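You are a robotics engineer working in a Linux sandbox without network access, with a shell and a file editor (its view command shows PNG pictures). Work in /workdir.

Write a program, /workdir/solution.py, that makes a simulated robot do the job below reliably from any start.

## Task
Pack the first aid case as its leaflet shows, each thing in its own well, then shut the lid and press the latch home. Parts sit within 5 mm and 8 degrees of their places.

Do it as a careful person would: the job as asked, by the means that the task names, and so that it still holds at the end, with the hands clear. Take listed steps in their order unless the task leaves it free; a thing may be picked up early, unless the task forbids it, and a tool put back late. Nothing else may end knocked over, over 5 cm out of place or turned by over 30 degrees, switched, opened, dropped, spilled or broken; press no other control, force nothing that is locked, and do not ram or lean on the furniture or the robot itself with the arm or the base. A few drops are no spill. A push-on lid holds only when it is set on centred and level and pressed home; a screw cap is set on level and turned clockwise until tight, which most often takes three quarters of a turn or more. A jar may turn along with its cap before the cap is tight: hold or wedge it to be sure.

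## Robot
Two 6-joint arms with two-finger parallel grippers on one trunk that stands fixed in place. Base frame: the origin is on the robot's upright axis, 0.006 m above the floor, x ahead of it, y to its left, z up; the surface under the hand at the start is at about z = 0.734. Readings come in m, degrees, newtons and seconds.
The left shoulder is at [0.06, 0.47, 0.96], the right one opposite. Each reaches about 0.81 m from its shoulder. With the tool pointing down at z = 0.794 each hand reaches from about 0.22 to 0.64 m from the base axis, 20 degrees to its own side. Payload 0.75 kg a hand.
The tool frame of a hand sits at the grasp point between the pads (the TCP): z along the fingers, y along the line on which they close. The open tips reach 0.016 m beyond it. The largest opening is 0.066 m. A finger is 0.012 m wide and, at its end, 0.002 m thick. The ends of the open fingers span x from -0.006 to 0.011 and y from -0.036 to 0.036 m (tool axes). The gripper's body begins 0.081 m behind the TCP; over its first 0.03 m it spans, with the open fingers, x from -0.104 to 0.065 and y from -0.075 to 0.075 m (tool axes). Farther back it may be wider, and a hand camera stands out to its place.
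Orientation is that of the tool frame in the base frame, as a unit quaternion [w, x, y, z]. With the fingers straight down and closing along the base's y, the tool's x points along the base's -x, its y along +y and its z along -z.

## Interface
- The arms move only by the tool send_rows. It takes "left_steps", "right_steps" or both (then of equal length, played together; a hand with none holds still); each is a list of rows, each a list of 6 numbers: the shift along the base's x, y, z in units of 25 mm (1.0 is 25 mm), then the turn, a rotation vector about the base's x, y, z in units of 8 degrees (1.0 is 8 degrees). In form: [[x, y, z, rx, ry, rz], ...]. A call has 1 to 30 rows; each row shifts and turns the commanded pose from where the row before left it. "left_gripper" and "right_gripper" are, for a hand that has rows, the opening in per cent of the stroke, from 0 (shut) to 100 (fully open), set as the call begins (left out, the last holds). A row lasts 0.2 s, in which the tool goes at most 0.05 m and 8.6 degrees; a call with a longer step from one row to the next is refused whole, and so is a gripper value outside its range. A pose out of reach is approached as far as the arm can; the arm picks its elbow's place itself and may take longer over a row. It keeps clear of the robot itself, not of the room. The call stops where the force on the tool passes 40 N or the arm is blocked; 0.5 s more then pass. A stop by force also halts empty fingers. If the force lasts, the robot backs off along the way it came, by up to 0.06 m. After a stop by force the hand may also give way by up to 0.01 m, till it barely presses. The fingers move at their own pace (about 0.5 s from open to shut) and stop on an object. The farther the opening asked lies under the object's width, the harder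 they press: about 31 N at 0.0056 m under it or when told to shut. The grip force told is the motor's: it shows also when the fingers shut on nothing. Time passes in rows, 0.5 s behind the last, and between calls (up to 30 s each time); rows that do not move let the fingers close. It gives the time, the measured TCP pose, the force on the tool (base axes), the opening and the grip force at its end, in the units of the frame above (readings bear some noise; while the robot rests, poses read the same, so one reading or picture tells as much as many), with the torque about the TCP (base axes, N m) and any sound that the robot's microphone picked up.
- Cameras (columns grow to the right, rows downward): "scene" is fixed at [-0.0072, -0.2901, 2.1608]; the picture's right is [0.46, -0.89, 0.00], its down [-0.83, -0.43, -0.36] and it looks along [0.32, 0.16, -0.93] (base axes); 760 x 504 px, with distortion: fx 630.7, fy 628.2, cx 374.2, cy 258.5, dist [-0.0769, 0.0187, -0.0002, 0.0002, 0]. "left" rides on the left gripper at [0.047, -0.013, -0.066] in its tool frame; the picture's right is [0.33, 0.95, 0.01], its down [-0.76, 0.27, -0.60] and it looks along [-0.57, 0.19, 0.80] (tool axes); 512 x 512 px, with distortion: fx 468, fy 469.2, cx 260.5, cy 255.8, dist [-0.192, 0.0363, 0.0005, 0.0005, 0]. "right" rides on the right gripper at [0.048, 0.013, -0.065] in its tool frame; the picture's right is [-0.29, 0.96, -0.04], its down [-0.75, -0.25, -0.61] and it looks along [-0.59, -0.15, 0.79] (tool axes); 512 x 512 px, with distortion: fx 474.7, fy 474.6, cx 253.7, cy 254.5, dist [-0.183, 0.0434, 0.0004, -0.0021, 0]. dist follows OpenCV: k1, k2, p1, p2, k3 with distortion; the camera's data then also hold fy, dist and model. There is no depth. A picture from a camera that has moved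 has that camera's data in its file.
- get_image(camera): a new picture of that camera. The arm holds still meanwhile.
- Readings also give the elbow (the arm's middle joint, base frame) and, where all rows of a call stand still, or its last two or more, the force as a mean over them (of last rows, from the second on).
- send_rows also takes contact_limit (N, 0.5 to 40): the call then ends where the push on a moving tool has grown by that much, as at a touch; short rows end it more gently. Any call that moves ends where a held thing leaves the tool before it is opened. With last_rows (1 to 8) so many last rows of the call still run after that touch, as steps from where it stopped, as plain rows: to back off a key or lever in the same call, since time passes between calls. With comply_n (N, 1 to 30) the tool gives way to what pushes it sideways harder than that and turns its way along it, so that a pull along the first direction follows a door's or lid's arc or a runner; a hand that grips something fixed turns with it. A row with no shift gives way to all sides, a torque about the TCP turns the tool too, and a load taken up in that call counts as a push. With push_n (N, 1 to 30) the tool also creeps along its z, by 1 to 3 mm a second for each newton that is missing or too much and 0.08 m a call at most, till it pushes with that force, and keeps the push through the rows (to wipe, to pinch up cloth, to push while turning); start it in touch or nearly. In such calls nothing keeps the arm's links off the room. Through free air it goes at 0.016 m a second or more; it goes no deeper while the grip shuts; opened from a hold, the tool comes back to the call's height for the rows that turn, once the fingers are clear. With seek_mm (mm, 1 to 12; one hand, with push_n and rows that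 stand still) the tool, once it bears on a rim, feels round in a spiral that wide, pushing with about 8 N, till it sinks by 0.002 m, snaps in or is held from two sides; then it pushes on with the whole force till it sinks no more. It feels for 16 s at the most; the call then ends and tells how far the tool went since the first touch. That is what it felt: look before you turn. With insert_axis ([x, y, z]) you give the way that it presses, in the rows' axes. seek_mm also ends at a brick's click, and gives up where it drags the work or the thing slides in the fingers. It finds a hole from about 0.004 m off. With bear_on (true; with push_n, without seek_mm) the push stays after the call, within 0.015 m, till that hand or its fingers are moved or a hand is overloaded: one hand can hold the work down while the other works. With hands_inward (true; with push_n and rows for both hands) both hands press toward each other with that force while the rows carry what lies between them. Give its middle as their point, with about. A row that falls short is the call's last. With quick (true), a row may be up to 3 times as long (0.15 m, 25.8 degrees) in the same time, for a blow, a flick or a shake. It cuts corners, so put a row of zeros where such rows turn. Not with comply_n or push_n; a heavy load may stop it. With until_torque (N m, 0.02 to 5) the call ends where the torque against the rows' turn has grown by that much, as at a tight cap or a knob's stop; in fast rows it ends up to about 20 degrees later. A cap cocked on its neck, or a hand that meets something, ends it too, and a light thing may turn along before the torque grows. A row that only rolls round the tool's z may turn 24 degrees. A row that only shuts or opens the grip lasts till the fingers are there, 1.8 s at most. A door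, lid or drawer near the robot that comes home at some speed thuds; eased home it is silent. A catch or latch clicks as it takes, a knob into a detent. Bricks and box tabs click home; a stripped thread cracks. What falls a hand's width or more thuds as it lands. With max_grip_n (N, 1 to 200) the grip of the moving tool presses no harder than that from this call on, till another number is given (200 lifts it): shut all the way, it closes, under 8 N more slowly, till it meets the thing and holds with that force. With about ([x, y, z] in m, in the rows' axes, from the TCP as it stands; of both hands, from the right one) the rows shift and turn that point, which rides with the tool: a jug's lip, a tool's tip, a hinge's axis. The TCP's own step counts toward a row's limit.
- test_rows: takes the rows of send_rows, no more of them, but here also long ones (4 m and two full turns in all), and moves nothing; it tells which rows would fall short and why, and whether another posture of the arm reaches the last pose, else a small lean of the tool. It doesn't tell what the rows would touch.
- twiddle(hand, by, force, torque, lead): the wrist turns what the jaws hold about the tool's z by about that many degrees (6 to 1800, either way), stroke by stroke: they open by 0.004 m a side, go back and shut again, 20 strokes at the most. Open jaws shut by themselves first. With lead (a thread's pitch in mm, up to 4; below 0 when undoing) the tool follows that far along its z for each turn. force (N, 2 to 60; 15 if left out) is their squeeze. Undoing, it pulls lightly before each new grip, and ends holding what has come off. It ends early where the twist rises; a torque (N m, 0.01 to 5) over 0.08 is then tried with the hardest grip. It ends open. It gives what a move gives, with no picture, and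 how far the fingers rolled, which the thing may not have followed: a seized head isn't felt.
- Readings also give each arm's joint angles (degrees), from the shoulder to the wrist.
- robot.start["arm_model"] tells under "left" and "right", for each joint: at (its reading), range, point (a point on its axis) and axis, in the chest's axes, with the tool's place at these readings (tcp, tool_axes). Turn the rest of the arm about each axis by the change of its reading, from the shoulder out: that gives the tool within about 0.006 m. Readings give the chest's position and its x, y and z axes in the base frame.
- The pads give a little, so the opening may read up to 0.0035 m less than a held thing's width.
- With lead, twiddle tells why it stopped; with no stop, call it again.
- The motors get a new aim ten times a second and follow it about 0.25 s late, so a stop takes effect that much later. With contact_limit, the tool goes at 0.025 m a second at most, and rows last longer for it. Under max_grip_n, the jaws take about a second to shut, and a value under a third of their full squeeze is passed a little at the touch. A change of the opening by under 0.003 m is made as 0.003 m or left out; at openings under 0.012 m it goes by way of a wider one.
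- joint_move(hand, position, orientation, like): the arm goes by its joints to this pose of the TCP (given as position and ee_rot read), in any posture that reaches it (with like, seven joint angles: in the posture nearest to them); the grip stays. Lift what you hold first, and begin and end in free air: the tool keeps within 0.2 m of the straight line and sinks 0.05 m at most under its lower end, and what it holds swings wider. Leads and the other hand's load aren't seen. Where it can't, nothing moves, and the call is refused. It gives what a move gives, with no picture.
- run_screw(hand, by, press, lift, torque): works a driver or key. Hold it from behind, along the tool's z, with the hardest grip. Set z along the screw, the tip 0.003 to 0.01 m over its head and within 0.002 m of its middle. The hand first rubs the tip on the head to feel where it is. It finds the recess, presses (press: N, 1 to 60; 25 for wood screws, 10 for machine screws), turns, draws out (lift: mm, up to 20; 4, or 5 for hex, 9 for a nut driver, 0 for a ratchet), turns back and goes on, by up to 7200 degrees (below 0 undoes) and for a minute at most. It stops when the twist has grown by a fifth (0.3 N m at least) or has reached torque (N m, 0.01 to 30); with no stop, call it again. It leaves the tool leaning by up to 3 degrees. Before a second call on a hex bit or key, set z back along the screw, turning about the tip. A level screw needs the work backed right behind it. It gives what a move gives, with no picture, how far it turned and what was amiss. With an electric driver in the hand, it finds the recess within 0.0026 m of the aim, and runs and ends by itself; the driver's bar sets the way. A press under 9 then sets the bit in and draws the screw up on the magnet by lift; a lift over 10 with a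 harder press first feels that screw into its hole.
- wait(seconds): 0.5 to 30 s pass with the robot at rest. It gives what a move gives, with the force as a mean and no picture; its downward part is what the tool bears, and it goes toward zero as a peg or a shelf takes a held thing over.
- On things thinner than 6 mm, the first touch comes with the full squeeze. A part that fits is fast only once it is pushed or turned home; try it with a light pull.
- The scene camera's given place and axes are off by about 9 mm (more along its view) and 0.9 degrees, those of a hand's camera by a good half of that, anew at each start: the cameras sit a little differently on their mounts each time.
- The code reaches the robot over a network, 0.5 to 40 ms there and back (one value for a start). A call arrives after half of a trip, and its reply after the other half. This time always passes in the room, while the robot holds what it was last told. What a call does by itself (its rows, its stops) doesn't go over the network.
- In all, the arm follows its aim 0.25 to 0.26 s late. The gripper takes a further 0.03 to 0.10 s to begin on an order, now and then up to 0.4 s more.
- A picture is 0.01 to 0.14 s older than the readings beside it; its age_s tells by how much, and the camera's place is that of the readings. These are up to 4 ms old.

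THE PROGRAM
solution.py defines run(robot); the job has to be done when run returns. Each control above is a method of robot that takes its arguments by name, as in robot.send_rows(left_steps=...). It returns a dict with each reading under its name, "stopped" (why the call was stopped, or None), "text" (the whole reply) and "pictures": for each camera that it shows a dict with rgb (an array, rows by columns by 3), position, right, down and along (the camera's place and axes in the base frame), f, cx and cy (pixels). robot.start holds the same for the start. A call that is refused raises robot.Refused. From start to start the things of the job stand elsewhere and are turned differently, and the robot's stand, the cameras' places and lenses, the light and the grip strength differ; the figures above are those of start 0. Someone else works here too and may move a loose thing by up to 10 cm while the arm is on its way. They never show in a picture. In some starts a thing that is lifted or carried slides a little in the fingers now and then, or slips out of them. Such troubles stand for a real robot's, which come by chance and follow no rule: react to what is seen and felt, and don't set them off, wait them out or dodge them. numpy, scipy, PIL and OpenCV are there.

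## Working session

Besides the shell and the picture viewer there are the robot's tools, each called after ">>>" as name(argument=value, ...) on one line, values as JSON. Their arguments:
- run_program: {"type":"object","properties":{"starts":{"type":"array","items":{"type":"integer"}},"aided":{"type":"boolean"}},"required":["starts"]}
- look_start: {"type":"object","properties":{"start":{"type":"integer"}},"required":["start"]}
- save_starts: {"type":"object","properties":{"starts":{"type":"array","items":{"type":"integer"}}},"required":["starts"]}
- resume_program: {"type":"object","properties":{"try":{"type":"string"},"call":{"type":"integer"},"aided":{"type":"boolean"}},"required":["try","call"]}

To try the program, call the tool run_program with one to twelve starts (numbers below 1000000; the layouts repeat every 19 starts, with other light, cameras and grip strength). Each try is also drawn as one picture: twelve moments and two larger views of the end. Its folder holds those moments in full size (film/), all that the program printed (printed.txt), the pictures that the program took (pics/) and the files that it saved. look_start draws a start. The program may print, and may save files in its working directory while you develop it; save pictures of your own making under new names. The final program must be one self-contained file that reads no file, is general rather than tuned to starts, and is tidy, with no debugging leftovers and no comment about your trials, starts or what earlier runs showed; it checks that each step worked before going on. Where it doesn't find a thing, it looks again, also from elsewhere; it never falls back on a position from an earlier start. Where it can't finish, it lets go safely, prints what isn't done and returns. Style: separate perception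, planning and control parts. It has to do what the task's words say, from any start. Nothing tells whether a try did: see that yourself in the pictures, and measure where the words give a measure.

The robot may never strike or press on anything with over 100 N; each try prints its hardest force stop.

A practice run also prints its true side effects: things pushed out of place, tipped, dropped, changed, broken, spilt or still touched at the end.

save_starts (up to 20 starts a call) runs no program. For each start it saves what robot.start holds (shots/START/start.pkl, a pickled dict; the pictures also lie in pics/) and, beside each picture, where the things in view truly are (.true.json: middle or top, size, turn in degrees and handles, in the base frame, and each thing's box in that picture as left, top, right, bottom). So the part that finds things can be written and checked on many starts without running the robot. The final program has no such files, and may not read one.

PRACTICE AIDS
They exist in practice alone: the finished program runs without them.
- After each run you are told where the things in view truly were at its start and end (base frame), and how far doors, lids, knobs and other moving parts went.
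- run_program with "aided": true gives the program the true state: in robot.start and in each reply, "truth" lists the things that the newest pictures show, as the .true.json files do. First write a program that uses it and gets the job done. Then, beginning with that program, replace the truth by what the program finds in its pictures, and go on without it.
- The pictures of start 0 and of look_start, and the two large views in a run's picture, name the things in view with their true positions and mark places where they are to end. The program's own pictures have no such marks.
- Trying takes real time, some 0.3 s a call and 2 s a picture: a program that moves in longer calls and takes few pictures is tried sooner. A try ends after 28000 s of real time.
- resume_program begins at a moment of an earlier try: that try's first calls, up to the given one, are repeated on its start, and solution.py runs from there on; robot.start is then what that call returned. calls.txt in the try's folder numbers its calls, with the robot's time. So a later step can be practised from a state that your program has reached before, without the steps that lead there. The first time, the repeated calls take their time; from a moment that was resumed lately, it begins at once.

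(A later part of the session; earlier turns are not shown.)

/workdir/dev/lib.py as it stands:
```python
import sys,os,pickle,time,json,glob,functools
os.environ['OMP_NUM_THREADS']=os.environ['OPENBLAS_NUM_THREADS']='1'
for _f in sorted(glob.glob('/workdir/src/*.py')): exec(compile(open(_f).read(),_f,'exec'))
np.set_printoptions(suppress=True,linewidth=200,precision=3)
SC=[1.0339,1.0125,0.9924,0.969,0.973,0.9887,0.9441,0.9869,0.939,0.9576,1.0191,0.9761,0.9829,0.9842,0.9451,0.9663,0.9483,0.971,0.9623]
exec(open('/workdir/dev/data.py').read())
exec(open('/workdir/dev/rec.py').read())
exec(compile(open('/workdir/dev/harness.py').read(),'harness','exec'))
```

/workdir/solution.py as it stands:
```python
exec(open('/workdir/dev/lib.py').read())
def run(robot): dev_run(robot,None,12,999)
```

```bash
cd /workdir && ls runs | tail -12 && wc -l src/*.py && cat dev/stub.sh && cat dev/t_case.py | head -60
```

```text
043_start199
043_start200
043_start201
043_start202
043_start203
043_start204
044_start205
044_start206
044_start207
044_start208
044_start213
044_start218
    85 src/00_geometry.py
   174 src/10_shape.py
    98 src/15_robot.py
   254 src/20_things.py
   208 src/30_edges.py
   280 src/35_world.py
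   386 src/40_find.py
   239 src/50_plan.py
   425 src/55_tasks.py
   115 src/57_closing.py
   132 src/60_control.py
   467 src/70_job.py
    91 src/80_close.py
    70 src/90_run.py
  3024 total
#!/bin/bash
# stub.sh [DIR CALL [MOVES]]
cat > /workdir/solution.py <<E
exec(open('/workdir/dev/lib.py').read())
def run(robot): dev_run(robot,$([ -n "$1" ] && echo "('$1',$2)" || echo None),${PAT:-12},${3:-999})
E
exec(open('/workdir/dev/lib.py').read())
job=load_job(sys.argv[1],int(sys.argv[2])); w=job.world; P=job.planner; C=job.case_planner; C.wrists={}
old=C._rehearse; here=w.within(CASE,np.eye(4)); costs=[]
ot=P.towards
def tw(t,s,*a):
    m=ot(t,s,*a); costs.append(f'{short(t.kind)}{m.cost:.0f}' if m else short(t.kind)+'-'); return m
P.towards=tw
def reh(way,bl,urgent,limit):
    costs.clear(); r=old(way,bl,urgent,limit); print(mm((way[-1]@here-here)[:2,3]),dg([heading(way[-1][:3,0])]),[short(b.kind) for b in bl],f'{r[0]:.0f}',[f'{m.cost:.0f}' for m in r[1]],*costs,flush=True); return r
C._rehearse=reh
t0=time.time(); ms=C.moves(P.pairs() if len(sys.argv)>3 else ()); print([(short(m.thing.kind),m.hand,st6(m.grip)) for m in ms],round(time.time()-t0))
```

```bash
cd /workdir && cat src/90_run.py && cat dev/harness.py
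```

```text
PATIENCE = 25  # how many setbacks the job puts up with


class Job:
    def __init__(self, robot):
        self.world = world = World(robot.start)
        eyes, motion = Eyes(robot, world), MotionPlanner(world)
        finder, closing = Finder(world, eyes), ClosingPlanner(world, motion)
        self.planner = PackingPlanner(world, motion)
        self.case_planner = CasePlanner(world, self.planner, closing)
        self.hands = Hands(robot, world, motion, eyes)
        self.survey = Survey(world, self.hands, eyes, finder)
        self.packer = Packer(world, self.hands, eyes, self.planner)
        self.closer = Closer(world, self.hands, eyes, finder, closing)
        self.arrangements = 2  # how often the case may still be slid before the packing begins
        self.closed = False

    def carry_out(self, moves):
        for move in moves:
            self.packer.carry_out(move)

    def make_room(self, urgent):
        moves = self.case_planner.moves(urgent)
        if not moves:
            raise Setback("no hand can get at the next piece of work", 4)
        self.carry_out(moves)

    def work(self):
        """Put right what a setback has left, and do the rest of the job."""
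        for hand in HANDS:
            self.packer.free(hand)
        self.survey.take_stock()
        while self.arrangements:
            moves = self.case_planner.moves()
            self.carry_out(moves)
            self.arrangements = (self.arrangements - 1) * bool(moves)
        while not all(self.world.filled(seat) for seat in SEATS):
            if move := self.planner.packing_move() or self.planner.freeing_move():
                self.carry_out([move])
            else:
                self.make_room(self.planner.pairs())
        while not self.closed:
            self.closed = self.closer.close()
            if not self.closed:
                self.make_room([LID])
        for hand in HANDS:
            self.hands.park(hand)

    def give_up(self):
        """Put down what the hands hold, clear them and tell what is left."""
        for hand in 2 * HANDS:
            with suppress(Setback):
                self.packer.free(hand)
                self.hands.park(hand)
        left = [f"packing the {seat.kind.name}" for seat in SEATS if not self.world.filled(seat)]
        left += ["shutting the lid"] * bool(self.world.lid > 4 * DEG) + ["pressing the latch home"] * (not self.closed)
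        print(f"Not done: {', '.join(left) or 'parking the hands'}.")


def run(robot):
    job, patience = Job(robot), PATIENCE
    while patience > 0:
        try:
            job.work()
            print("The case is packed, shut and latched.")
            return
        except Setback as setback:
            patience -= setback.gravity
            print(f"Setback: {setback}.")
    job.give_up()
import io,traceback
from collections import Counter
class Pk(pickle.Pickler):
    def persistent_id(s,o):
        if isinstance(o,Kind): return ('k',o.name)
        if isinstance(o,Seat): return ('s',SEATS.index(o))
        if isinstance(o,type) and globals().get(o.__name__) is o: return ('c',o.__name__)
        if isinstance(o,Recorder): return ('r',0)
class Up(pickle.Unpickler):
    def persistent_load(s,p): return {'k':{**KINDS,'latch':LATCH},'s':SEATS,'c':globals(),'r':[getattr(s,'robot',None)]}[p[0]][p[1]]
def dumps(o): f=io.BytesIO(); Pk(f).dump(o); return f.getvalue()
def loads(b,robot=None): u=Up(io.BytesIO(b)); u.robot=robot; return u.load()
def snap(w):
    L=w.lenses; w.lenses=None; b=dumps(w); w.lenses=L; return b
class G: flags=[]; moves=999; log=None; r=None; job=None; pic=0
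def log(*a):
    if G.log: print(f'[{G.r.n}]',*a,file=G.log,flush=True)
def mm(v): return ' '.join(f'{x*1e3:.1f}' for x in v)
def dg(v): return ' '.join(f'{x/DEG:.1f}' for x in v)
def st6(T): s=to_step(T); return f'({mm(s[:3])} | {dg(s[3:])})'
def short(k): return {'small':k.name[6:10],'first':'case','lift ':'tray','plast':'reel','red b':'pot'}.get(k.name[:5],k.name[:5].strip())
def hook(cls,name):
    def deco(f):
        old=getattr(cls,name); setattr(cls,name,lambda s,*a,**k:f(old,s,*a,**k))
    return deco
def install():
    @hook(Eyes,'take')
    def _(old,s,hand):
        v=old(s,hand); G.r.note('view',dict(n=G.r.n,world=snap(s.world),gain=v.picture.gain.copy(),tag=sys._getframe(2).f_code.co_name)); log('PIC',hand[0],*[f.name for f in traceback.extract_stack()[:-2] if ('70_' in f.filename or '80_' in f.filename) and f.name!='look_at'][-2:]); return v
    @hook(Eyes,'examine')
    def _(old,s,v,t,*a):
        m=old(s,v,t,*a)
        if m and sys._getframe(2).f_code.co_name not in('_try','suppose','mark') and sys._getframe(3).f_code.co_name!='suppose' and (t.holder or t.kind is CASE or m.score<.3 or m.surprise>4 or t is getattr(G,'thing',0)): log(f'   {short(t.kind)} sc {m.score:.2f} col {m.colour:.2f} sh {m.share:.2f} n {m.count} sur {m.surprise:.1f}')
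        return m
    @hook(Eyes,'suppose')
    def _(old,s,V,t,p,sp):
        r=old(s,V,t,p,sp); log(f'   suppose {len(V)} {r[0]:.2f}',mm((r[1]-p)[:3,3]),dg([twist(t.kind,r[1],p)])); return r
    @hook(Arm,'follow')
    def _(old,s,legs,*a,**k):
        q0=s.world.stances[s.hand].q; T0=s.world.tool(s.hand)
        try: old(s,legs,*a,**k)
        finally:
            T=tool_pose(s.hand,legs[-1][-1]); W=s.world.tool(s.hand); who=sys._getframe(3).f_code.co_name
            if who not in('look_at','park'): log(' move',s.hand[0],who,'by',mm(T[:3,3]-T0[:3,3]),'miss',mm(W[:3,3]-T[:3,3]),'|',dg(to_step(W@inverse(T))[3:]),'F',np.round(s.reply[s.hand+'_force']),'w',s.reply[s.hand+'_width'],s.reply['stopped'] or '',s.reply.get('sound') or '')
            G.r.note('follow',dict(h=s.hand,who=who,q0=q0,goal=legs[-1][-1],got=s.world.joints(s.hand),lead=s.lead))
    @hook(Arm,'grip')
    def _(old,s,o,*a,**k):
        r=old(s,o,*a,**k); log(f' grip {s.hand[0]} {o*1e3:.1f} -> {r*1e3:.1f}',s.reply[s.hand+'_gripper_force'],s.reply.get('sound') or ''); return r
    @hook(Packer,'inspect_load')
    def _(old,s,h,*a):
        t=s.world.load(h); b=s.world.in_hand(t); r=old(s,h,*a); log(' load shift',st6(shift(*-PAD)@s.world.in_hand(t)@inverse(b)@shift(*PAD))); return r
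    @hook(Packer,'witness')
    def _(old,s,h,seat,*a):
        w=s.world; t=w.load(h); f=lambda:inverse(w.holder_pose(seat))@w.pose(t); b=f(); r=old(s,h,seat,*a); log(' witness shift',mm(f()[:3,3]-b[:3,3]),'|',dg(to_step(f()@inverse(b))[3:])); return r
    @hook(Packer,'let_go')
    def _(old,s,m,seat):
        w=s.world
        if seat: H=inverse(w.holder_pose(seat)); log(' release at',mm((H@w.pose(m.thing)-H@w.seat_pose(seat))[:3,3]),dg([twist(m.thing.kind,w.pose(m.thing),w.seat_pose(seat))]),'tilt',dg([np.arccos(-w.tool(m.hand)[2,2])]))
        return old(s,m,seat)
    @hook(Packer,'carry_out')
    def _(old,s,m):
        G.moves-=1
        if G.moves<0: raise StopIteration
        w=s.world; checkpoint(); G.thing=m.thing; txt=f'{short(m.thing.kind)} {m.hand[0]} {"seat" if isinstance(m.goal,Seat) else "spot"} c{m.cost:.0f}'; log('MOVE',txt,'grip',st6(m.grip),'cpu',round(time.process_time())); n=G.r.n
        try: old(s,m)
        finally:
            if isinstance(m.goal,Seat) and m.thing in w.things: H=inverse(w.holder_pose(m.goal)); txt+=' ['+mm((H@w.pose(m.thing)-H@w.seat_pose(m.goal))[:3,3])+' / '+dg([twist(m.thing.kind,w.pose(m.thing),w.seat_pose(m.goal))])+']'
            if isinstance(m.goal,Seat) and G.r.truth: t=true_offsets(G.r.truth,[m.goal],start_no())[0]; txt+=' TRUE '+t; G.flags+=[t]*('!' in t)
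            log('DONE',txt,repr(sys.exc_info()[1] or ''))
def checkpoint():
    os.makedirs('ck',exist_ok=True); import zlib; open(f'ck/{G.r.n}.pkl','wb').write(zlib.compress(dumps(G.job),1))
def load_job(d,n,robot=None):
    import zlib; return loads(zlib.decompress(open(f'/workdir/runs/{d}/ck/{n}.pkl','rb').read()),robot)
def begin(robot,resume=None):
    G.r=Recorder(robot); G.log=open('log.txt','w'); install()
    if resume: G.job=load_job(*resume,G.r); G.r.n=resume[1]; refresh(G.job)
    else: G.job=Job(G.r)
    return G.job
World.ghosts=[]; World.gripped=set()
def views_of(d,want=None):
    """(call number, world before the view was used, view, reply)"""
    for n,kw,o in records(d):
        if n=='get_image': last=o; h=kw['camera']
        elif n=='note' and kw=='view' and (want is None or o['n'] in want):
            w=loads(o['world']); p=Picture(last['pictures'][h]); p.hide_fingers(w.mount(h),w.stances[h].opening); p.gain=o['gain']; v=View(h,p,w.stances,classify(p)); v.tag=o['tag']; yield o['n'],w,v,last
            if want is not None and o['n']>=max(want): return
def survey_report(w,s):
    """errors of found things against the truth, after removing the best rigid plane motion"""
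    T=[(KINDS[t['name']],item_pose(t,s)) for t in truths(s) if t['name'] in KINDS]; P=[]
    for t in w.things:
        c=[p for k,p in T if k is t.kind]
        if c: P.append((t,w.pose(t),min(c,key=lambda p:np.linalg.norm((p-w.pose(t))[:2,3]))))
    if not P: return 'nothing'
    d=np.array([(a-b)[:3,3] for t,a,b in P]); m=np.median(d,0)
    out=f'n {len(w.things)} scale {w.scale-SC[s%19]:+.3f} med {mm(m)} '
    for (t,a,b),e in zip(P,d-m):
        if np.linalg.norm(e)>.005 or twist(t.kind,a,b)>3*DEG: out+=f'{short(t.kind)} {np.linalg.norm(e)*1e3:.0f}/{twist(t.kind,a,b)/DEG:.0f} '
    return out+' missing '+','.join(short(k) for k in w.missing())
def start_no(): return int(os.getcwd().split('start')[-1])
def refresh(job):
    """give an old checkpoint the parts that the code has gained since"""
    w=job.world; w.ghosts=getattr(w,'ghosts',[])
    if not hasattr(job,'closer'):
        C=ClosingPlanner(w,job.hands.motion); job.survey.finder=Finder(w,job.survey.eyes); job.case_planner=CasePlanner(w,job.planner,C)
        job.closer=Closer(w,job.hands,job.survey.eyes,job.survey.finder,C); job.arranged=any(t.seat for t in w.things); job.closed=False
    if not hasattr(job.packer,'widths'):
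        job.packer.widths=dict.fromkeys(HANDS,.03)
        for h,a in job.hands.arms.items():
            q=job.world.stances[h].q; old=tool_pose(h,q-np.array([0,.18,.04,.6,.3,0])*DEG*weight_torques(h,q)+np.array([.16,1.08,.3,.14,.18,.17])*DEG*a.lead); new=a._command(q,a.lead); a.command=a.command@inverse(old)@new; a.learning=1.
    job.arrangements=getattr(job,'arrangements',2*(not getattr(job,'arranged',0)))
    for a in job.hands.arms.values(): a.gripped=getattr(a,'gripped',None)
def cached_case_moves(job,key):
    f=f'/workdir/tmp/casemoves_{key}.pkl'; w=job.world
    if not os.path.exists(f): ms=job.case_planner.moves(); open(f,'wb').write(dumps([(w.things.index(m.thing),m) for m in ms]))
    ms=loads(open(f,'rb').read())
    for i,m in ms: m.thing=w.things[i]
    return [m for i,m in ms]

def dev_run(robot,resume=None,patience=8,moves=999):
    job=begin(robot,resume); out=[]; G.moves=moves
    try:
        while patience>0:
            try: job.work(); out.append('DONE'); break
            except Setback as e:
                patience-=e.gravity; where=[f.name for f in traceback.extract_tb(e.__traceback__) if 'src' in f.filename][2:]
                log('SETBACK',e,where); checkpoint(); out.append(f'{G.r.n}:{str(e)[:50]}@{where[-2:]}')
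    except Exception as e: out.append(repr(e)[:100]); log(traceback.format_exc())
    checkpoint(); log('END'); print(' | '.join(out+G.flags),G.r.n,round(time.process_time()))

def true_offsets(truth,seats,s):
    """true offset of the things from their seats, in the holder's axes"""
    out=[]; sc=SC[s%19]
    for seat in seats:
        hs=[t for t in truth if t['name']==seat.holder.name]; ts=[t for t in truth if t['name']==seat.kind.name]
        if not hs or not ts: out.append(short(seat.kind)+'?'); continue
        h=hs[0]; H=shift(h['centre'][0],h['centre'][1],h['foot_top_z'][0])@turn(2,h['yaw']*DEG)
        if seat.holder is CASE: H=H@shift(0,-2*MM*sc,2.5*MM*sc)
        mid=(scaled(seat.pose,sc)@np.r_[seat.kind.shape.middle*sc,1])[:3]
        t=min(ts,key=lambda t:np.linalg.norm(carry(inverse(H),np.array([t['centre']]))[0]-mid)); e=carry(inverse(H),np.array([t['centre']]))[0]-mid
        if 'corners' in t:
            c=np.array(t['corners']); a=unit(max([c[1]-c[0]+c[2]-c[3],c[2]-c[1]+c[3]-c[0]],key=np.linalg.norm)); ang=np.arccos(min(1,abs(a@(H@seat.pose)[:3,2])))/DEG*(seat.kind is SHORT_BANDAGE)
        else:
            ang=t.get('tilt',0); ang=min(ang,180-ang)
            if not seat.kind.round: ang=np.hypot(ang,(t['yaw']-h['yaw']+90)%180-90)
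        out.append(f'{short(seat.kind)} {e[0]*1e3:.0f},{e[1]*1e3:.0f},{e[2]*1e3:.0f}/{ang:.0f}'+'!'*bool(np.linalg.norm(e)>4.5*MM or ang>6.5))
    return out
```

```bash
cd /workdir && cat src/70_job.py
```

```text
PARKED = np.array([14, -20, 85, 0, 110, 0]) * DEG
ON_TABLE, TUMBLED = doubt(4, 4, 0.4, 0.3, 0.3, 6), doubt(5, 5, 5, 10, 10, 10)
IN_GRIP, SLIPPED = doubt(1.5, 0.6, 1.5, 2, 3, 2), doubt(5, 0.5, 5, 1.5, 8, 1.5)


class Hands:
    """Moves the two arms about and looks at things with them."""

    def __init__(self, robot, world, motion, eyes):
        self.world, self.motion, self.eyes = world, motion, eyes
        self.arms = {hand: Arm(robot, world, hand) for hand in HANDS}

    def grip(self, hand, opening, squeeze=None):
        return self.arms[hand].grip(opening, squeeze)

    def slide(self, hand, tool, pace=0.02, **options):
        self.arms[hand].follow([self.motion.line(hand, self.world.tool(hand), tool)], pace, **options)

    def settle(self, hand, tool, within):
        """Go to a pose and correct what the joints' friction leaves over."""
        for attempt in range(4):
            miss = self.world.tool(hand)[:3, 3] - tool[:3, 3]
            if np.linalg.norm(miss * [1, 1, 0.4]) < within:
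                break
            if attempt and np.linalg.norm(miss) > 8 * MM:
                raise Setback("something is in the hand's way")
            self.slide(hand, tool, 0.01, learning=0.6)

    def go(self, hand, q):
        route = self.motion.route(hand, q)
        if route is None:
            raise Setback("no free way for the arm")
        self.arms[hand].follow([via[None] for via in route])

    def way_out(self, hand, tool, without=(), least=0.03, grazes=(1,)):
        body, obstacles = Body.now(self.world, hand), Obstacles.around(self.world, without)
        for graze in grazes:
            if (pose := self.motion.way_out(body, obstacles, tool, least, graze * MM)) is not None:
                return pose
        raise Setback("no room for the hand")

    def back_off(self, hand, tool, without=()):
        return shift(*self.motion.back_off(Body.now(self.world, hand), Obstacles.around(self.world, without), tool))

    def withdraw(self, hand, without=()):
        self.slide(hand, self.way_out(hand, self.world.tool(hand), without, 0.02, (1, 3, 8, 20, 100)), 0.012)

    def park(self, hand):
        if travel(self.world.joints(hand), PARKED * MIRROR[hand]) > 0.05:
            self.go(hand, PARKED * MIRROR[hand])

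    def rise(self, hand):
        """Go straight up as far as there is room, to pass over whatever may stand near, and park."""
        world = self.world
        tools = shift(z=np.arange(0, world.table + 0.16 - world.tool(hand)[2, 3], 0.01)) @ world.tool(hand)
        q = solve_joints(hand, tools)
        gap = Obstacles.around(world, arm=other_hand(hand)).clearance(Body.now(world, hand), q)
        clear = (gap >= np.minimum(gap[:1], 0.01)) & np.isfinite(self.motion.strain(hand, q)) & (travel(q, q[:1]) < 0.35)
        if clear[:3].sum() == 3:
            self.slide(hand, tools[np.logical_and.accumulate(clear)][-1])
        self.park(hand)

    def look_at(self, hand, points, distance, least=0.0, **preferences):
        """A view of the points from a good place, or None if the hand can get to none."""
        if not self.world.load(hand) and self.world.stances[hand].opening < STROKE - 4 * MM:
            self.grip(hand, STROKE)
        for q, share in self.motion.viewpoints(hand, points, distance, **preferences)[:5]:
            if share > least and self.motion.route(hand, q):
                self.go(hand, q)
                return self.eyes.take(hand)
        return None


class Survey:
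    """Finds out where everything is, and how the arms err."""

    def __init__(self, world, hands, eyes, finder):
        self.world, self.hands, self.eyes, self.finder = world, hands, eyes, finder

    def take_stock(self):
        """Find whatever has not been found yet or has gone astray."""
        world = self.world
        views = [] if world.leaflet else self.begin()
        for thing in [thing for thing in world.things if thing.astray]:
            for hand in HANDS:
                self.hands.rise(hand)
            (self.find_case_again if thing.kind is CASE else self.find_again)(thing)
        self.search(views)
        world.unknown = 0.0

    def begin(self):
        """Find the case, the table and the leaflet; gives the views taken on the way."""
        world, views = self.world, []
        world.things = []
        for hand in HANDS:
            self.hands.slide(hand, shift(z=max(1.15 - world.tool(hand)[2, 3], 0.01)) @ world.tool(hand))
        for hand in HANDS:
            self.hands.park(hand)
        area = np.mgrid[0.27:0.8:0.035, -0.78:0.6:0.035, 0:1].reshape(3, -1).T + (world.table + 0.015) * Z
        for y, hand in itertools.product((0, -0.2, 0.2, -0.4, 0.4), HANDS):
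            self.hands.park(other_hand(hand))
            patch = area[np.linalg.norm(area[:, :2] - area[:, :2].mean(0) - (0, y), axis=1) < 0.25]
            if view := self.hands.look_at(hand, patch, 0.45, effort=0.05):
                views.append(view)
                if self.finder.things([CASE], [view], doubt(10, 10, 0.3, 0.1, 0.1, 5)):
                    break
        else:
            raise Setback("the case is nowhere to be seen", 10)
        world.loosen(world.first(CASE), doubt(40, 40, 0, 0, 0, 6))
        self.eyes.confirm(view, world.first(CASE))
        for hand in (view.hand, other_hand(view.hand)):
            views += self.calibrate(hand)
        list(self.sweep(area, views, 0.45, 8))
        self.finder.desk(views)
        self.finder.leaflet(views)
        world.unknown = 0.125
        return views

    def calibrate(self, hand):
        """Look at the case with the wrist turned in many ways."""
        case, views, good = self.world.first(CASE), [], 0
        for roll in (0, 70, 140, -70, -140, -30, 30, 100, -100):
            near = np.array([45, 0, 70, 0, 90, roll]) * DEG * MIRROR[hand]
            view = self.hands.look_at(hand, self.world.points(case), 0.38, near=near, effort=1.0)
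            if view:
                views.append(view)
                good += bool(self.eyes.confirm(view, case))
            if good == 5:
                break
        self.hands.park(hand)
        return views

    def sweep(self, area, views, distance, most):
        """Adds views, and yields them, till nearly all free points of the area are seen twice."""
        world = self.world
        if world.first(CASE):
            local = carry(scaled(inverse(world.within(CASE, np.eye(4))), 1), area)
            area = area[(block_distance(local - CASE_BULK.middle, CASE_BULK.blocks[0, 3:]) > 0.01) | (local[:, 2] > 0.04)]
        seen = sum((self.eyes.in_sight(view, area) for view in views), np.zeros(len(area)))
        for _ in range(most):
            wanted = np.vstack([area[seen < 2], area[seen < 1]])
            if len(wanted) < 0.03 * len(area) + 1:
                break
            left = wanted[:, 1] > -0.03
            hand = HANDS[int(left.mean() < 0.5)]
            self.hands.park(other_hand(hand))
            view = self.hands.look_at(hand, wanted[left == (hand == "left")], distance, effort=0.05)
            if view:
                views.append(view)
                seen += self.eyes.in_sight(view, area)
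                yield view

    def search(self, views):
        """Find all that is missing on the table, and make sure of each thing by a closer look."""
        world = self.world
        area = carry(shift(z=world.table + 0.015) @ world.desk, np.mgrid[-0.33:0.25:0.03, -0.58:0.59:0.03, 0:1].reshape(3, -1).T)
        behind = carry(inverse(world.leaflet[1]), area)
        area = area[(behind[:, 2] > 0) | (np.abs(behind[:, 1]) > world.leaflet[0].half[1])]
        for distance in (0.4, 0.33, 0.28, 0.28):
            self.make_sure(self.finder.things(world.missing(), views, ON_TABLE))
            if world.missing() and distance < 0.3:
                self.find_fallen(world.pose(world.first(CASE))[:3, 3])
            if not world.missing():
                return
            views = list(self.sweep(area, [], distance, 10))
        raise Setback("not found: " + ", ".join(kind.name for kind in world.missing()), 10)

    def look_around(self, points, distance):
        """Yields views of the points from four different sides."""
        places = []
        for hand in sorted(2 * HANDS):
            self.hands.park(other_hand(hand))
            if view := self.hands.look_at(hand, points, distance, unlike=places):
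                places.append(self.world.camera(view)[:3, 3])
                yield view

    def find_case_again(self, case):
        self.world.unknown = 0.3
        if not any(map(self.finder.moved_case, self.look_around(self.world.points(case), 0.45))):
            raise Setback("the case is nowhere to be seen", 10)
        case.astray, self.world.unknown = False, 0.125

    def find_again(self, thing):
        """Look for a thing around where it was; if that fails, it counts as missing."""
        world, kind = self.world, thing.kind
        place, contents = world.pose(thing)[:3, 3] * [1, 1, 0], world.contents(thing)
        world.things = [other for other in world.things if other is not thing and other not in contents]
        around = np.mgrid[-0.12:0.13:0.03, -0.12:0.13:0.03, 0:1].reshape(3, -1).T
        around = around[np.linalg.norm(around, axis=1) < 0.135] + place + (world.table + 0.015) * Z
        world.unknown = 0.125
        self.make_sure(self.finder.things([kind], list(self.sweep(around, [], 0.32, 4)), ON_TABLE))
        if kind in world.missing():
            self.find_fallen(place)
        for other in contents:
            other.holder = world.first(kind) if other.holder is thing else other.holder
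        world.things += contents * bool(world.first(kind))

    def find_fallen(self, place):
        """Look near a place for missing things that lie in or on others."""
        world, case = self.world, self.world.first(CASE)
        points = np.mgrid[-0.09:0.1:0.03, -0.09:0.1:0.03, 0:1].reshape(3, -1).T + (*place[:2], world.table + 0.08)
        views = []
        for view in self.look_around(points, 0.28):
            self.eyes.confirm(view, case)
            views.append(view)
        self.make_sure(self.finder.things(world.missing(), views, TUMBLED, place))
        for thing, seat in itertools.product(world.things, SEATS):
            if seat.kind is thing.kind and not thing.seat and seat.takes(world.pose(thing), world.seat_pose(seat)):
                world.put(thing, world.pose(thing), doubt(*seat.play), world.first(seat.holder))
                thing.seat = seat

    def make_sure(self, things):
        world, waiting = self.world, sorted(things, key=lambda thing: self.world.pose(thing)[1, 3])
        doubted = []
        while waiting:
            first = waiting[0]
            place = world.pose(first)[:3, 3]
            group = [thing for thing in waiting if np.linalg.norm(world.pose(thing)[:3, 3] - place) < 0.15 and first not in doubted]
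            hand = HANDS[int(place[1] < 0)]
            self.hands.park(other_hand(hand))
            view = self.hands.look_at(hand, np.vstack([world.points(thing, most=20) for thing in group + [first]]), 0.26)
            if view:
                self.eyes.confirm(view, world.first(CASE))
                waiting = [thing for thing in waiting if not self.eyes.certain(view, thing)]
            if first in waiting and first in doubted:
                waiting.remove(first)
                world.things.remove(first)
            doubted.append(first)


class Packer:
    """Carries out single moves of things."""

    def __init__(self, world, hands, eyes, planner):
        self.world, self.hands, self.eyes, self.planner = world, hands, eyes, planner
        self.widths = dict.fromkeys(HANDS, 0.0)  # of what each hand gripped last

    def review(self, view, thing):
        """Check the case and the loose things in a view; tells whether `thing` is where it should be."""
        world = self.world
        others = [other for other in world.things if other is not thing and (other.holder is None or other.kind is TRAY)]
        for other in others:
            self.eyes.confirm(view, other)
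        return self.eyes.confirm(view, thing)

    def seize(self, move):
        world, hands, hand, thing = self.world, self.hands, move.hand, move.thing
        hands.park(other_hand(hand))
        planned = world.pose(thing)
        world.loosen(thing, doubt(2, 2, 0, 0, 0, 2))
        view = hands.look_at(hand, world.points(thing), 0.13 + 1.5 * thing.kind.shape.reach,
                             near=solve_joints(hand, planned @ move.grip), effort=1.0, slant=(0, 60))
        if view and self.review(view, thing) is False:
            raise lost(thing)
        obstacles = Obstacles.around(world, [thing, *move.nudged] if move.width > 0.01 else [])
        plays = np.array([12] if move.nudged else [24, 18, 12]) * MM
        plays = plays if np.allclose(move.grip, move.held) else np.array([STROKE])
        hands.grip(hand, hands.motion.opening(hand, obstacles, world.pose(thing) @ move.grip, move.width + plays))
        back = hands.back_off(hand, world.pose(thing) @ move.grip, move.nudged)
        hands.go(hand, solve_joints(hand, hands.way_out(hand, back @ world.pose(thing) @ move.grip, move.nudged, 0.02)))
        hands.slide(hand, back @ world.pose(thing) @ move.grip, 0.012, learning=0.7)
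        if self.review(self.eyes.take(hand), thing) is False:
            raise lost(thing)
        tool = world.pose(thing) @ move.grip
        tips = [carry(tool, finger_points(side, world.stances[hand].opening, [16])) for side in (-1, 1)]
        hands.settle(hand, shift(z=max(world.table + 3 * MM - np.array(tips)[..., 2].min(), 0)) @ tool, 1.3 * MM)
        self.widths[hand] = move.width
        width = hands.grip(hand, 0.0, thing.kind.squeeze)
        self.widths[hand] = max(width, move.width)
        if not max(move.width - (27 if thing.kind.soft else 20) * MM, MM) < width < move.width + 8 * MM:
            raise Setback(f"the grip on the {thing.kind.name} failed")

    def pick(self, move):
        world, hand, thing = self.world, move.hand, move.thing
        self.seize(move)
        slip = to_step(inverse(world.tool(hand)) @ world.pose(thing) @ move.held) * [1, 0, 1, 0, 1, 0]
        world.put(thing, world.tool(hand) @ to_pose(slip) @ inverse(move.held), IN_GRIP * (1 + thing.kind.soft), hand)
        world.gripped.add(thing.kind)
        thing.seat = None

    def slide_case(self, move):
        world, hands, hand, case = self.world, self.hands, move.hand, move.thing
        self.seize(move)
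        grip, before = inverse(world.pose(case)) @ world.tool(hand), world.pose(case)
        try:
            hands.slide(hand, shift(z=-MM) @ move.goal @ shift(z=(before - move.goal)[2, 3]) @ grip, 0.008, learning=0.0)
        finally:
            hands.grip(hand, move.width + PICK_PLAY)
            step = to_step(inverse(before) @ world.tool(hand) @ inverse(grip)) * [1, 1, 0, 0, 0, 1]
            world.put(case, before @ to_pose(step), doubt(7, 7, 0.3, 0.1, 0.1, 7))
        hands.slide(hand, hands.back_off(hand, world.tool(hand)) @ world.tool(hand), 0.012)
        hands.withdraw(hand)

    def inspect_load(self, hand):
        """Measure with the hand's own camera how the held thing sits in the fingers."""
        world, arm, thing = self.world, self.hands.arms[hand], self.world.load(hand)
        view = self.eyes.take(hand)
        world.loosen(thing, doubt(0.7, 0.2, 0.7, 0.4, 1.5, 0.4))
        if not (seen := self.review(view, thing)):
            world.loosen(thing, SLIPPED)
            if seen := self.eyes.confirm(view, thing):
                world.loosen(thing, SLIPPED)
        if not arm.holds() or not (seen or arm.presses()):
            world.put(thing, world.pose(thing), ON_TABLE)
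            raise lost(thing)

    def witness(self, hand, seat, enough):
        """Let the other hand look at the held thing from the side, till its foot's place is known well enough."""
        world, thing, holder = self.world, self.world.load(hand), self.world.first(seat.holder)
        foot = np.r_[inverse(world.pose(thing))[:3, 2] * -seat.kind.rests[seat.rest][2, 3], 1]
        world.loosen(thing, thing.kind.soft * doubt(1, 1, 1, 2, 2, 1))
        for _ in range(1 + 2 * thing.kind.soft):
            spread = world.uncertainty(lambda state: (inverse(world.pose(holder, state)) @ world.pose(thing, state) @ foot)[:, :2])
            sizes, axes = np.linalg.eigh(spread)
            if np.sqrt(sizes[1]) < enough:
                break
            points = np.vstack([world.points(thing, most=50), world.points(world.first(CASE), most=15)])
            arc = np.arange(0, 181, 30)[:, None] * DEG
            blind = points.mean(0) + np.cos(arc) * (world.pose(holder)[:3, :2] @ axes[:, 1]) + np.sin(arc) * Z
            view = self.hands.look_at(other_hand(hand), points, 0.22, 0.1, slant=(25, 80), rises=(-0.05, 0.0, 0.05),
                                      effort=0.05, unlike=blind)
            if view and self.review(view, thing) is False:
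                world.loosen(thing, 2 * IN_GRIP)
                self.eyes.confirm(view, thing)

    def measure_load(self, hand, seat, enough):
        """Tells how far the held thing turns out to have shifted in the fingers."""
        thing = self.world.load(hand)
        before = self.world.in_hand(thing)
        self.inspect_load(hand)
        if seat:
            self.witness(hand, seat, enough)
        return offset(thing.kind, before, self.world.in_hand(thing))

    def place(self, move):
        world, hands, hand, thing, goal = self.world, self.hands, move.hand, move.thing, move.goal
        seat = goal if isinstance(goal, Seat) else None

        def holder():
            return world.holder_pose(seat) if seat else shift(z=world.table)

        def aim(lift):
            return shift(z=lift) @ holder() @ target @ inverse(world.in_hand(thing))

        hands.withdraw(hand, move.nudged)
        self.inspect_load(hand)
        for attempt in range(5):
            pose = self.planner.placing(thing, move.width, goal)
            if pose is None:
                raise Setback(f"the {thing.kind.name} sits badly in the fingers")
            target, lift = inverse(holder()) @ pose, 0.012
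            if seat:
                bottom = world.points(thing, world.seat_pose(seat))[:, 2].min()
                lift = max(bottom + seat.depth * MM * world.scale - world.points(thing, pose)[:, 2].min() + 0.006, 0.0)
            hands.park(other_hand(hand))
            hands.go(hand, solve_joints(hand, hands.way_out(hand, aim(lift), least=0.02)))
            if self.measure_load(hand, seat, 2.5 * MM) > 3 * MM and attempt < 2:
                continue
            hands.park(other_hand(hand))
            entry = world.tool(hand)[:3, 3] - aim(lift)[:3, 3]
            for part in (0.8, 0.3, 0.0)[int(np.linalg.norm(entry) < 0.05):]:
                hands.slide(hand, shift(*part * entry * [part, part, 1]) @ aim(lift), 0.012, learning=0.7)
            if seat:
                self.measure_load(hand, seat, (0.45 + 0.2 * seat.play[0]) * MM)
                hands.settle(hand, aim(lift), 0.8 * MM)
            if self.lower(hand, aim, lift):
                break
            hands.slide(hand, aim(lift), 0.01)
            hands.park(other_hand(hand))
            hands.withdraw(hand)
        else:
            raise Setback(f"the {thing.kind.name} won't go in")
        self.let_go(move, seat)

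    def lower(self, hand, aim, lift):
        """Lower the held thing by stages; tells whether it went all the way."""
        height = (lift - 0.02) * (lift > 0.028)
        self.hands.slide(hand, aim(height), 0.006, learning=0.0)
        self.inspect_load(hand)
        if self.world.tool(hand)[2, 3] - aim(height)[2, 3] > max(0.4 * (lift - height), 5 * MM):
            return False
        if height:
            self.hands.slide(hand, aim(0.0), 0.008, learning=0.0)
        return True

    def let_go(self, move, seat):
        world, hands, hand, thing = self.world, self.hands, move.hand, move.thing
        pose = world.pose(thing)
        obstacles, openings = Obstacles.around(world), move.width + thing.kind.release + np.array([11, 7, 3, 0]) * MM
        opening = hands.grip(hand, hands.motion.opening(hand, obstacles, world.tool(hand), openings))
        ideal = (world.seat_pose(seat) if seat else move.goal) @ thing.kind.symmetry
        ideal = ideal[np.argmin(np.linalg.norm(ideal - pose, axis=(1, 2)))]
        world.put(thing, ideal, doubt(2.5, 2.5, 2.5, 3, 3, 3) if seat else ON_TABLE, seat and world.first(seat.holder))
        if opening < move.width + 3 * MM:
            hands.slide(hand, shift(z=0.01) @ world.tool(hand), 0.006, learning=0.0)
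            hands.grip(hand, hands.motion.opening(hand, obstacles, world.tool(hand), openings + 4 * MM))
        hands.park(other_hand(hand))
        hands.slide(hand, hands.back_off(hand, world.tool(hand)) @ world.tool(hand), 0.012)
        hands.withdraw(hand)

    def verify(self, move):
        thing = move.thing
        for _ in range(2):
            view = self.hands.look_at(move.hand, self.world.points(thing), 0.15 + 1.5 * thing.kind.shape.reach)
            if view and self.review(view, thing):
                return
        raise lost(thing)

    def verify_seat(self, hand, thing, seat):
        """Weigh, in one view or more, whether the thing sits in its seat or askew."""
        world, views = self.world, []
        ideal = scaled(seat.pose, world.scale)
        for _ in range(3):
            view = self.hands.look_at(hand, world.points(thing), 0.14 + 1.5 * thing.kind.shape.reach, slant=(10, 45),
                                      unlike=[world.camera(view)[:3, 3] for view in views])
            if not view:
                break
            views.append(view)
            self.review(view, thing.holder)
            seated, _ = self.eyes.suppose(views, thing, ideal, doubt(*seat.play))
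            free, pose = self.eyes.suppose(views, thing, ideal, doubt(4, 4, 5, 5, 5, 5))
            close = seat.takes(pose, ideal)
            if seated > 0.27 and seated > free * (0.8 if close or len(views) > 1 else 1):
                world.put(thing, world.seat_pose(seat), doubt(*seat.play), thing.holder)
                self.eyes.confirm(view, thing)
                thing.seat = seat
                return
        if not views or free < (0.25 if close else 0.35):
            raise lost(thing)
        world.put(thing, world.holder_pose(seat) @ pose, doubt(1, 1, 1, 1, 1, 1), thing.holder)
        if not close:
            raise Setback(f"the {thing.kind.name} sits askew")
        thing.seat = seat

    def free(self, hand):
        """After a setback: put down what the hand holds, and bring it out into the open."""
        world, hands, thing = self.world, self.hands, self.world.load(hand)
        width = self.widths[hand]
        if thing:
            self.inspect_load(hand)
            for rests in (thing.kind.rests[:1], thing.kind.rests):
                spots = self.planner.spots(thing, Obstacles.around(world), rests)
                goal = self.planner.placing(thing, width, spots) if len(spots) else None
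                if goal is not None:
                    move = Move(thing, hand, None, None, width, goal, 0.0)
                    self.place(move)
                    return self.verify(move)
            raise Setback(f"there is no place to put the {thing.kind.name} down")
        astray = [thing for thing in world.things if thing.astray and thing.kind is not CASE]
        obstacles = Obstacles.around(world, astray)
        if hands.arms[hand].gripped is not None:
            hands.grip(hand, hands.motion.opening(hand, obstacles, world.tool(hand), width + np.array([16, 12, 8]) * MM))
        if obstacles.clearance(Body.now(world, hand), world.joints(hand)[None])[0] < 0.015:
            hands.withdraw(hand, astray)

    def carry_out(self, move):
        if move.thing.kind is CASE:
            self.slide_case(move)
        else:
            self.pick(move)
            self.place(move)
        if isinstance(move.goal, Seat):
            self.verify_seat(move.hand, move.thing, move.goal)
        else:
            self.verify(move)
```

```bash
cd /workdir && grep -n "MOVE\|DONE\|SETBACK" runs/044_start218/log.txt | cut -c1-170 | head -50
```

```text
53:[99] MOVE yello l spot c1 grip (-0.0 -4.6 27.7 | -113.4 -113.4 -25.1) cpu 123
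84:[122] DONE yello l spot c1 ''
85:[122] MOVE reel l spot c4 grip (1.1 6.2 17.5 | 103.8 -123.7 20.6) cpu 126
93:[128] DONE reel l spot c4 Setback('the plaster tape reel is not where it should be')
94:[128] SETBACK the plaster tape reel is not where it should be ['carry_out', 'pick', 'seize']
102:[140] MOVE purpl l spot c4 grip (0.3 0.0 14.0 | 0.0 -150.0 -0.0) cpu 180
131:[162] DONE purpl l spot c4 ''
132:[162] MOVE reel l spot c5 grip (2.9 -1.1 14.0 | -30.0 -170.0 -2.0) cpu 183
162:[185] DONE reel l spot c5 ''
163:[185] MOVE case l spot c2 grip (-6.1 -4.2 67.8 | -116.4 -116.4 -20.5) cpu 186
181:[202] DONE case l spot c2 ''
182:[202] MOVE white r seat c9 grip (0.0 18.7 19.3 | 113.4 -113.4 25.1) cpu 261
225:[233] DONE white r seat c9 [-0.7 1.0 1.1 / 0.7] TRUE white -1,1,-1/0 ''
226:[233] MOVE purpl l seat c5 grip (0.0 -17.9 22.4 | -124.7 -124.7 -5.4) cpu 266
269:[259] DONE purpl l seat c5 [-0.1 0.5 -0.7 / 1.6] TRUE purpl -0,-0,-2/2 ''
270:[259] MOVE pot r seat c7 grip (3.2 3.8 22.9 | 64.2 -137.7 17.2) cpu 274
316:[287] DONE pot r seat c7 [-0.4 0.1 -0.4 / 0.3] TRUE pot -0,-0,-1/0 ''
317:[287] MOVE yello l seat c1 grip (0.0 -4.2 34.7 | -116.4 -116.4 -20.5) cpu 278
364:[317] DONE yello l seat c1 [0.7 1.1 -1.2 / 0.4] TRUE yello 0,0,-1/0 ''
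365:[317] MOVE long l seat c7 grip (-7.9 0.0 -36.5 | -100.0 -0.0 -149.7) cpu 286
424:[357] DONE long l seat c7 [0.5 -0.6 -1.0 / 0.7] TRUE long 0,-1,-2/0 ''
425:[357] MOVE long l seat c8 grip (-9.6 -1.7 -38.8 | -5.9 67.3 8.8) cpu 296
486:[397] DONE long l seat c8 [0.1 -0.2 0.3 / 3.6] TRUE long 1,-1,-2/0 ''
487:[397] MOVE long l seat c11 grip (-9.7 1.7 30.8 | 137.6 -12.0 105.6) cpu 305
550:[438] DONE long l seat c11 [0.9 0.6 -1.5 / 0.8] TRUE long 0,-0,-2/0 ''
551:[438] MOVE sali l seat c0 grip (-4.3 -0.8 52.2 | -174.0 -15.2 -34.6) cpu 314
596:[466] DONE sali l seat c0 [-0.3 0.7 -0.3 / 0.4] TRUE sali -1,-0,-2/0 ''
597:[466] MOVE anti l seat c0 grip (4.1 1.5 52.2 | 27.4 -155.4 5.4) cpu 319
653:[498] DONE anti l seat c0 [0.6 0.7 -1.3 / 0.6] TRUE anti -0,-0,-2/0 ''
654:[498] MOVE tray r spot c9 grip (-2.4 0.0 23.9 | 180.0 -0.0 -0.0) cpu 323
684:[521] DONE tray r spot c9 ''
685:[521] MOVE tray l seat c3 grip (19.4 -21.0 23.1 | -119.3 -119.3 -15.7) cpu 325
740:[555] DONE tray l seat c3 [2.0 -0.5 -0.8 / 0.7] TRUE tray 5,-1,7/7! ''
741:[555] MOVE short r seat c18 grip (-4.4 -3.3 -7.0 | 63.9 34.3 154.4) cpu 330
807:[596] DONE short r seat c18 [-0.0 0.0 0.0 / 0.0] TRUE short -6,3,11/4! ''
808:[596] MOVE reel l seat c1 grip (-1.6 2.7 14.0 | 152.4 -88.0 10.0) cpu 339
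863:[628] DONE reel l seat c1 [0.0 -0.0 0.0 / 0.0] TRUE reel -1,1,5/7! ''
864:[628] MOVE reel r seat c2 grip (0.0 7.3 16.5 | 110.4 -110.4 29.6) cpu 345
916:[660] DONE reel r seat c2 [0.0 0.0 0.0 / 0.0] TRUE reel -1,2,5/7! ''
```

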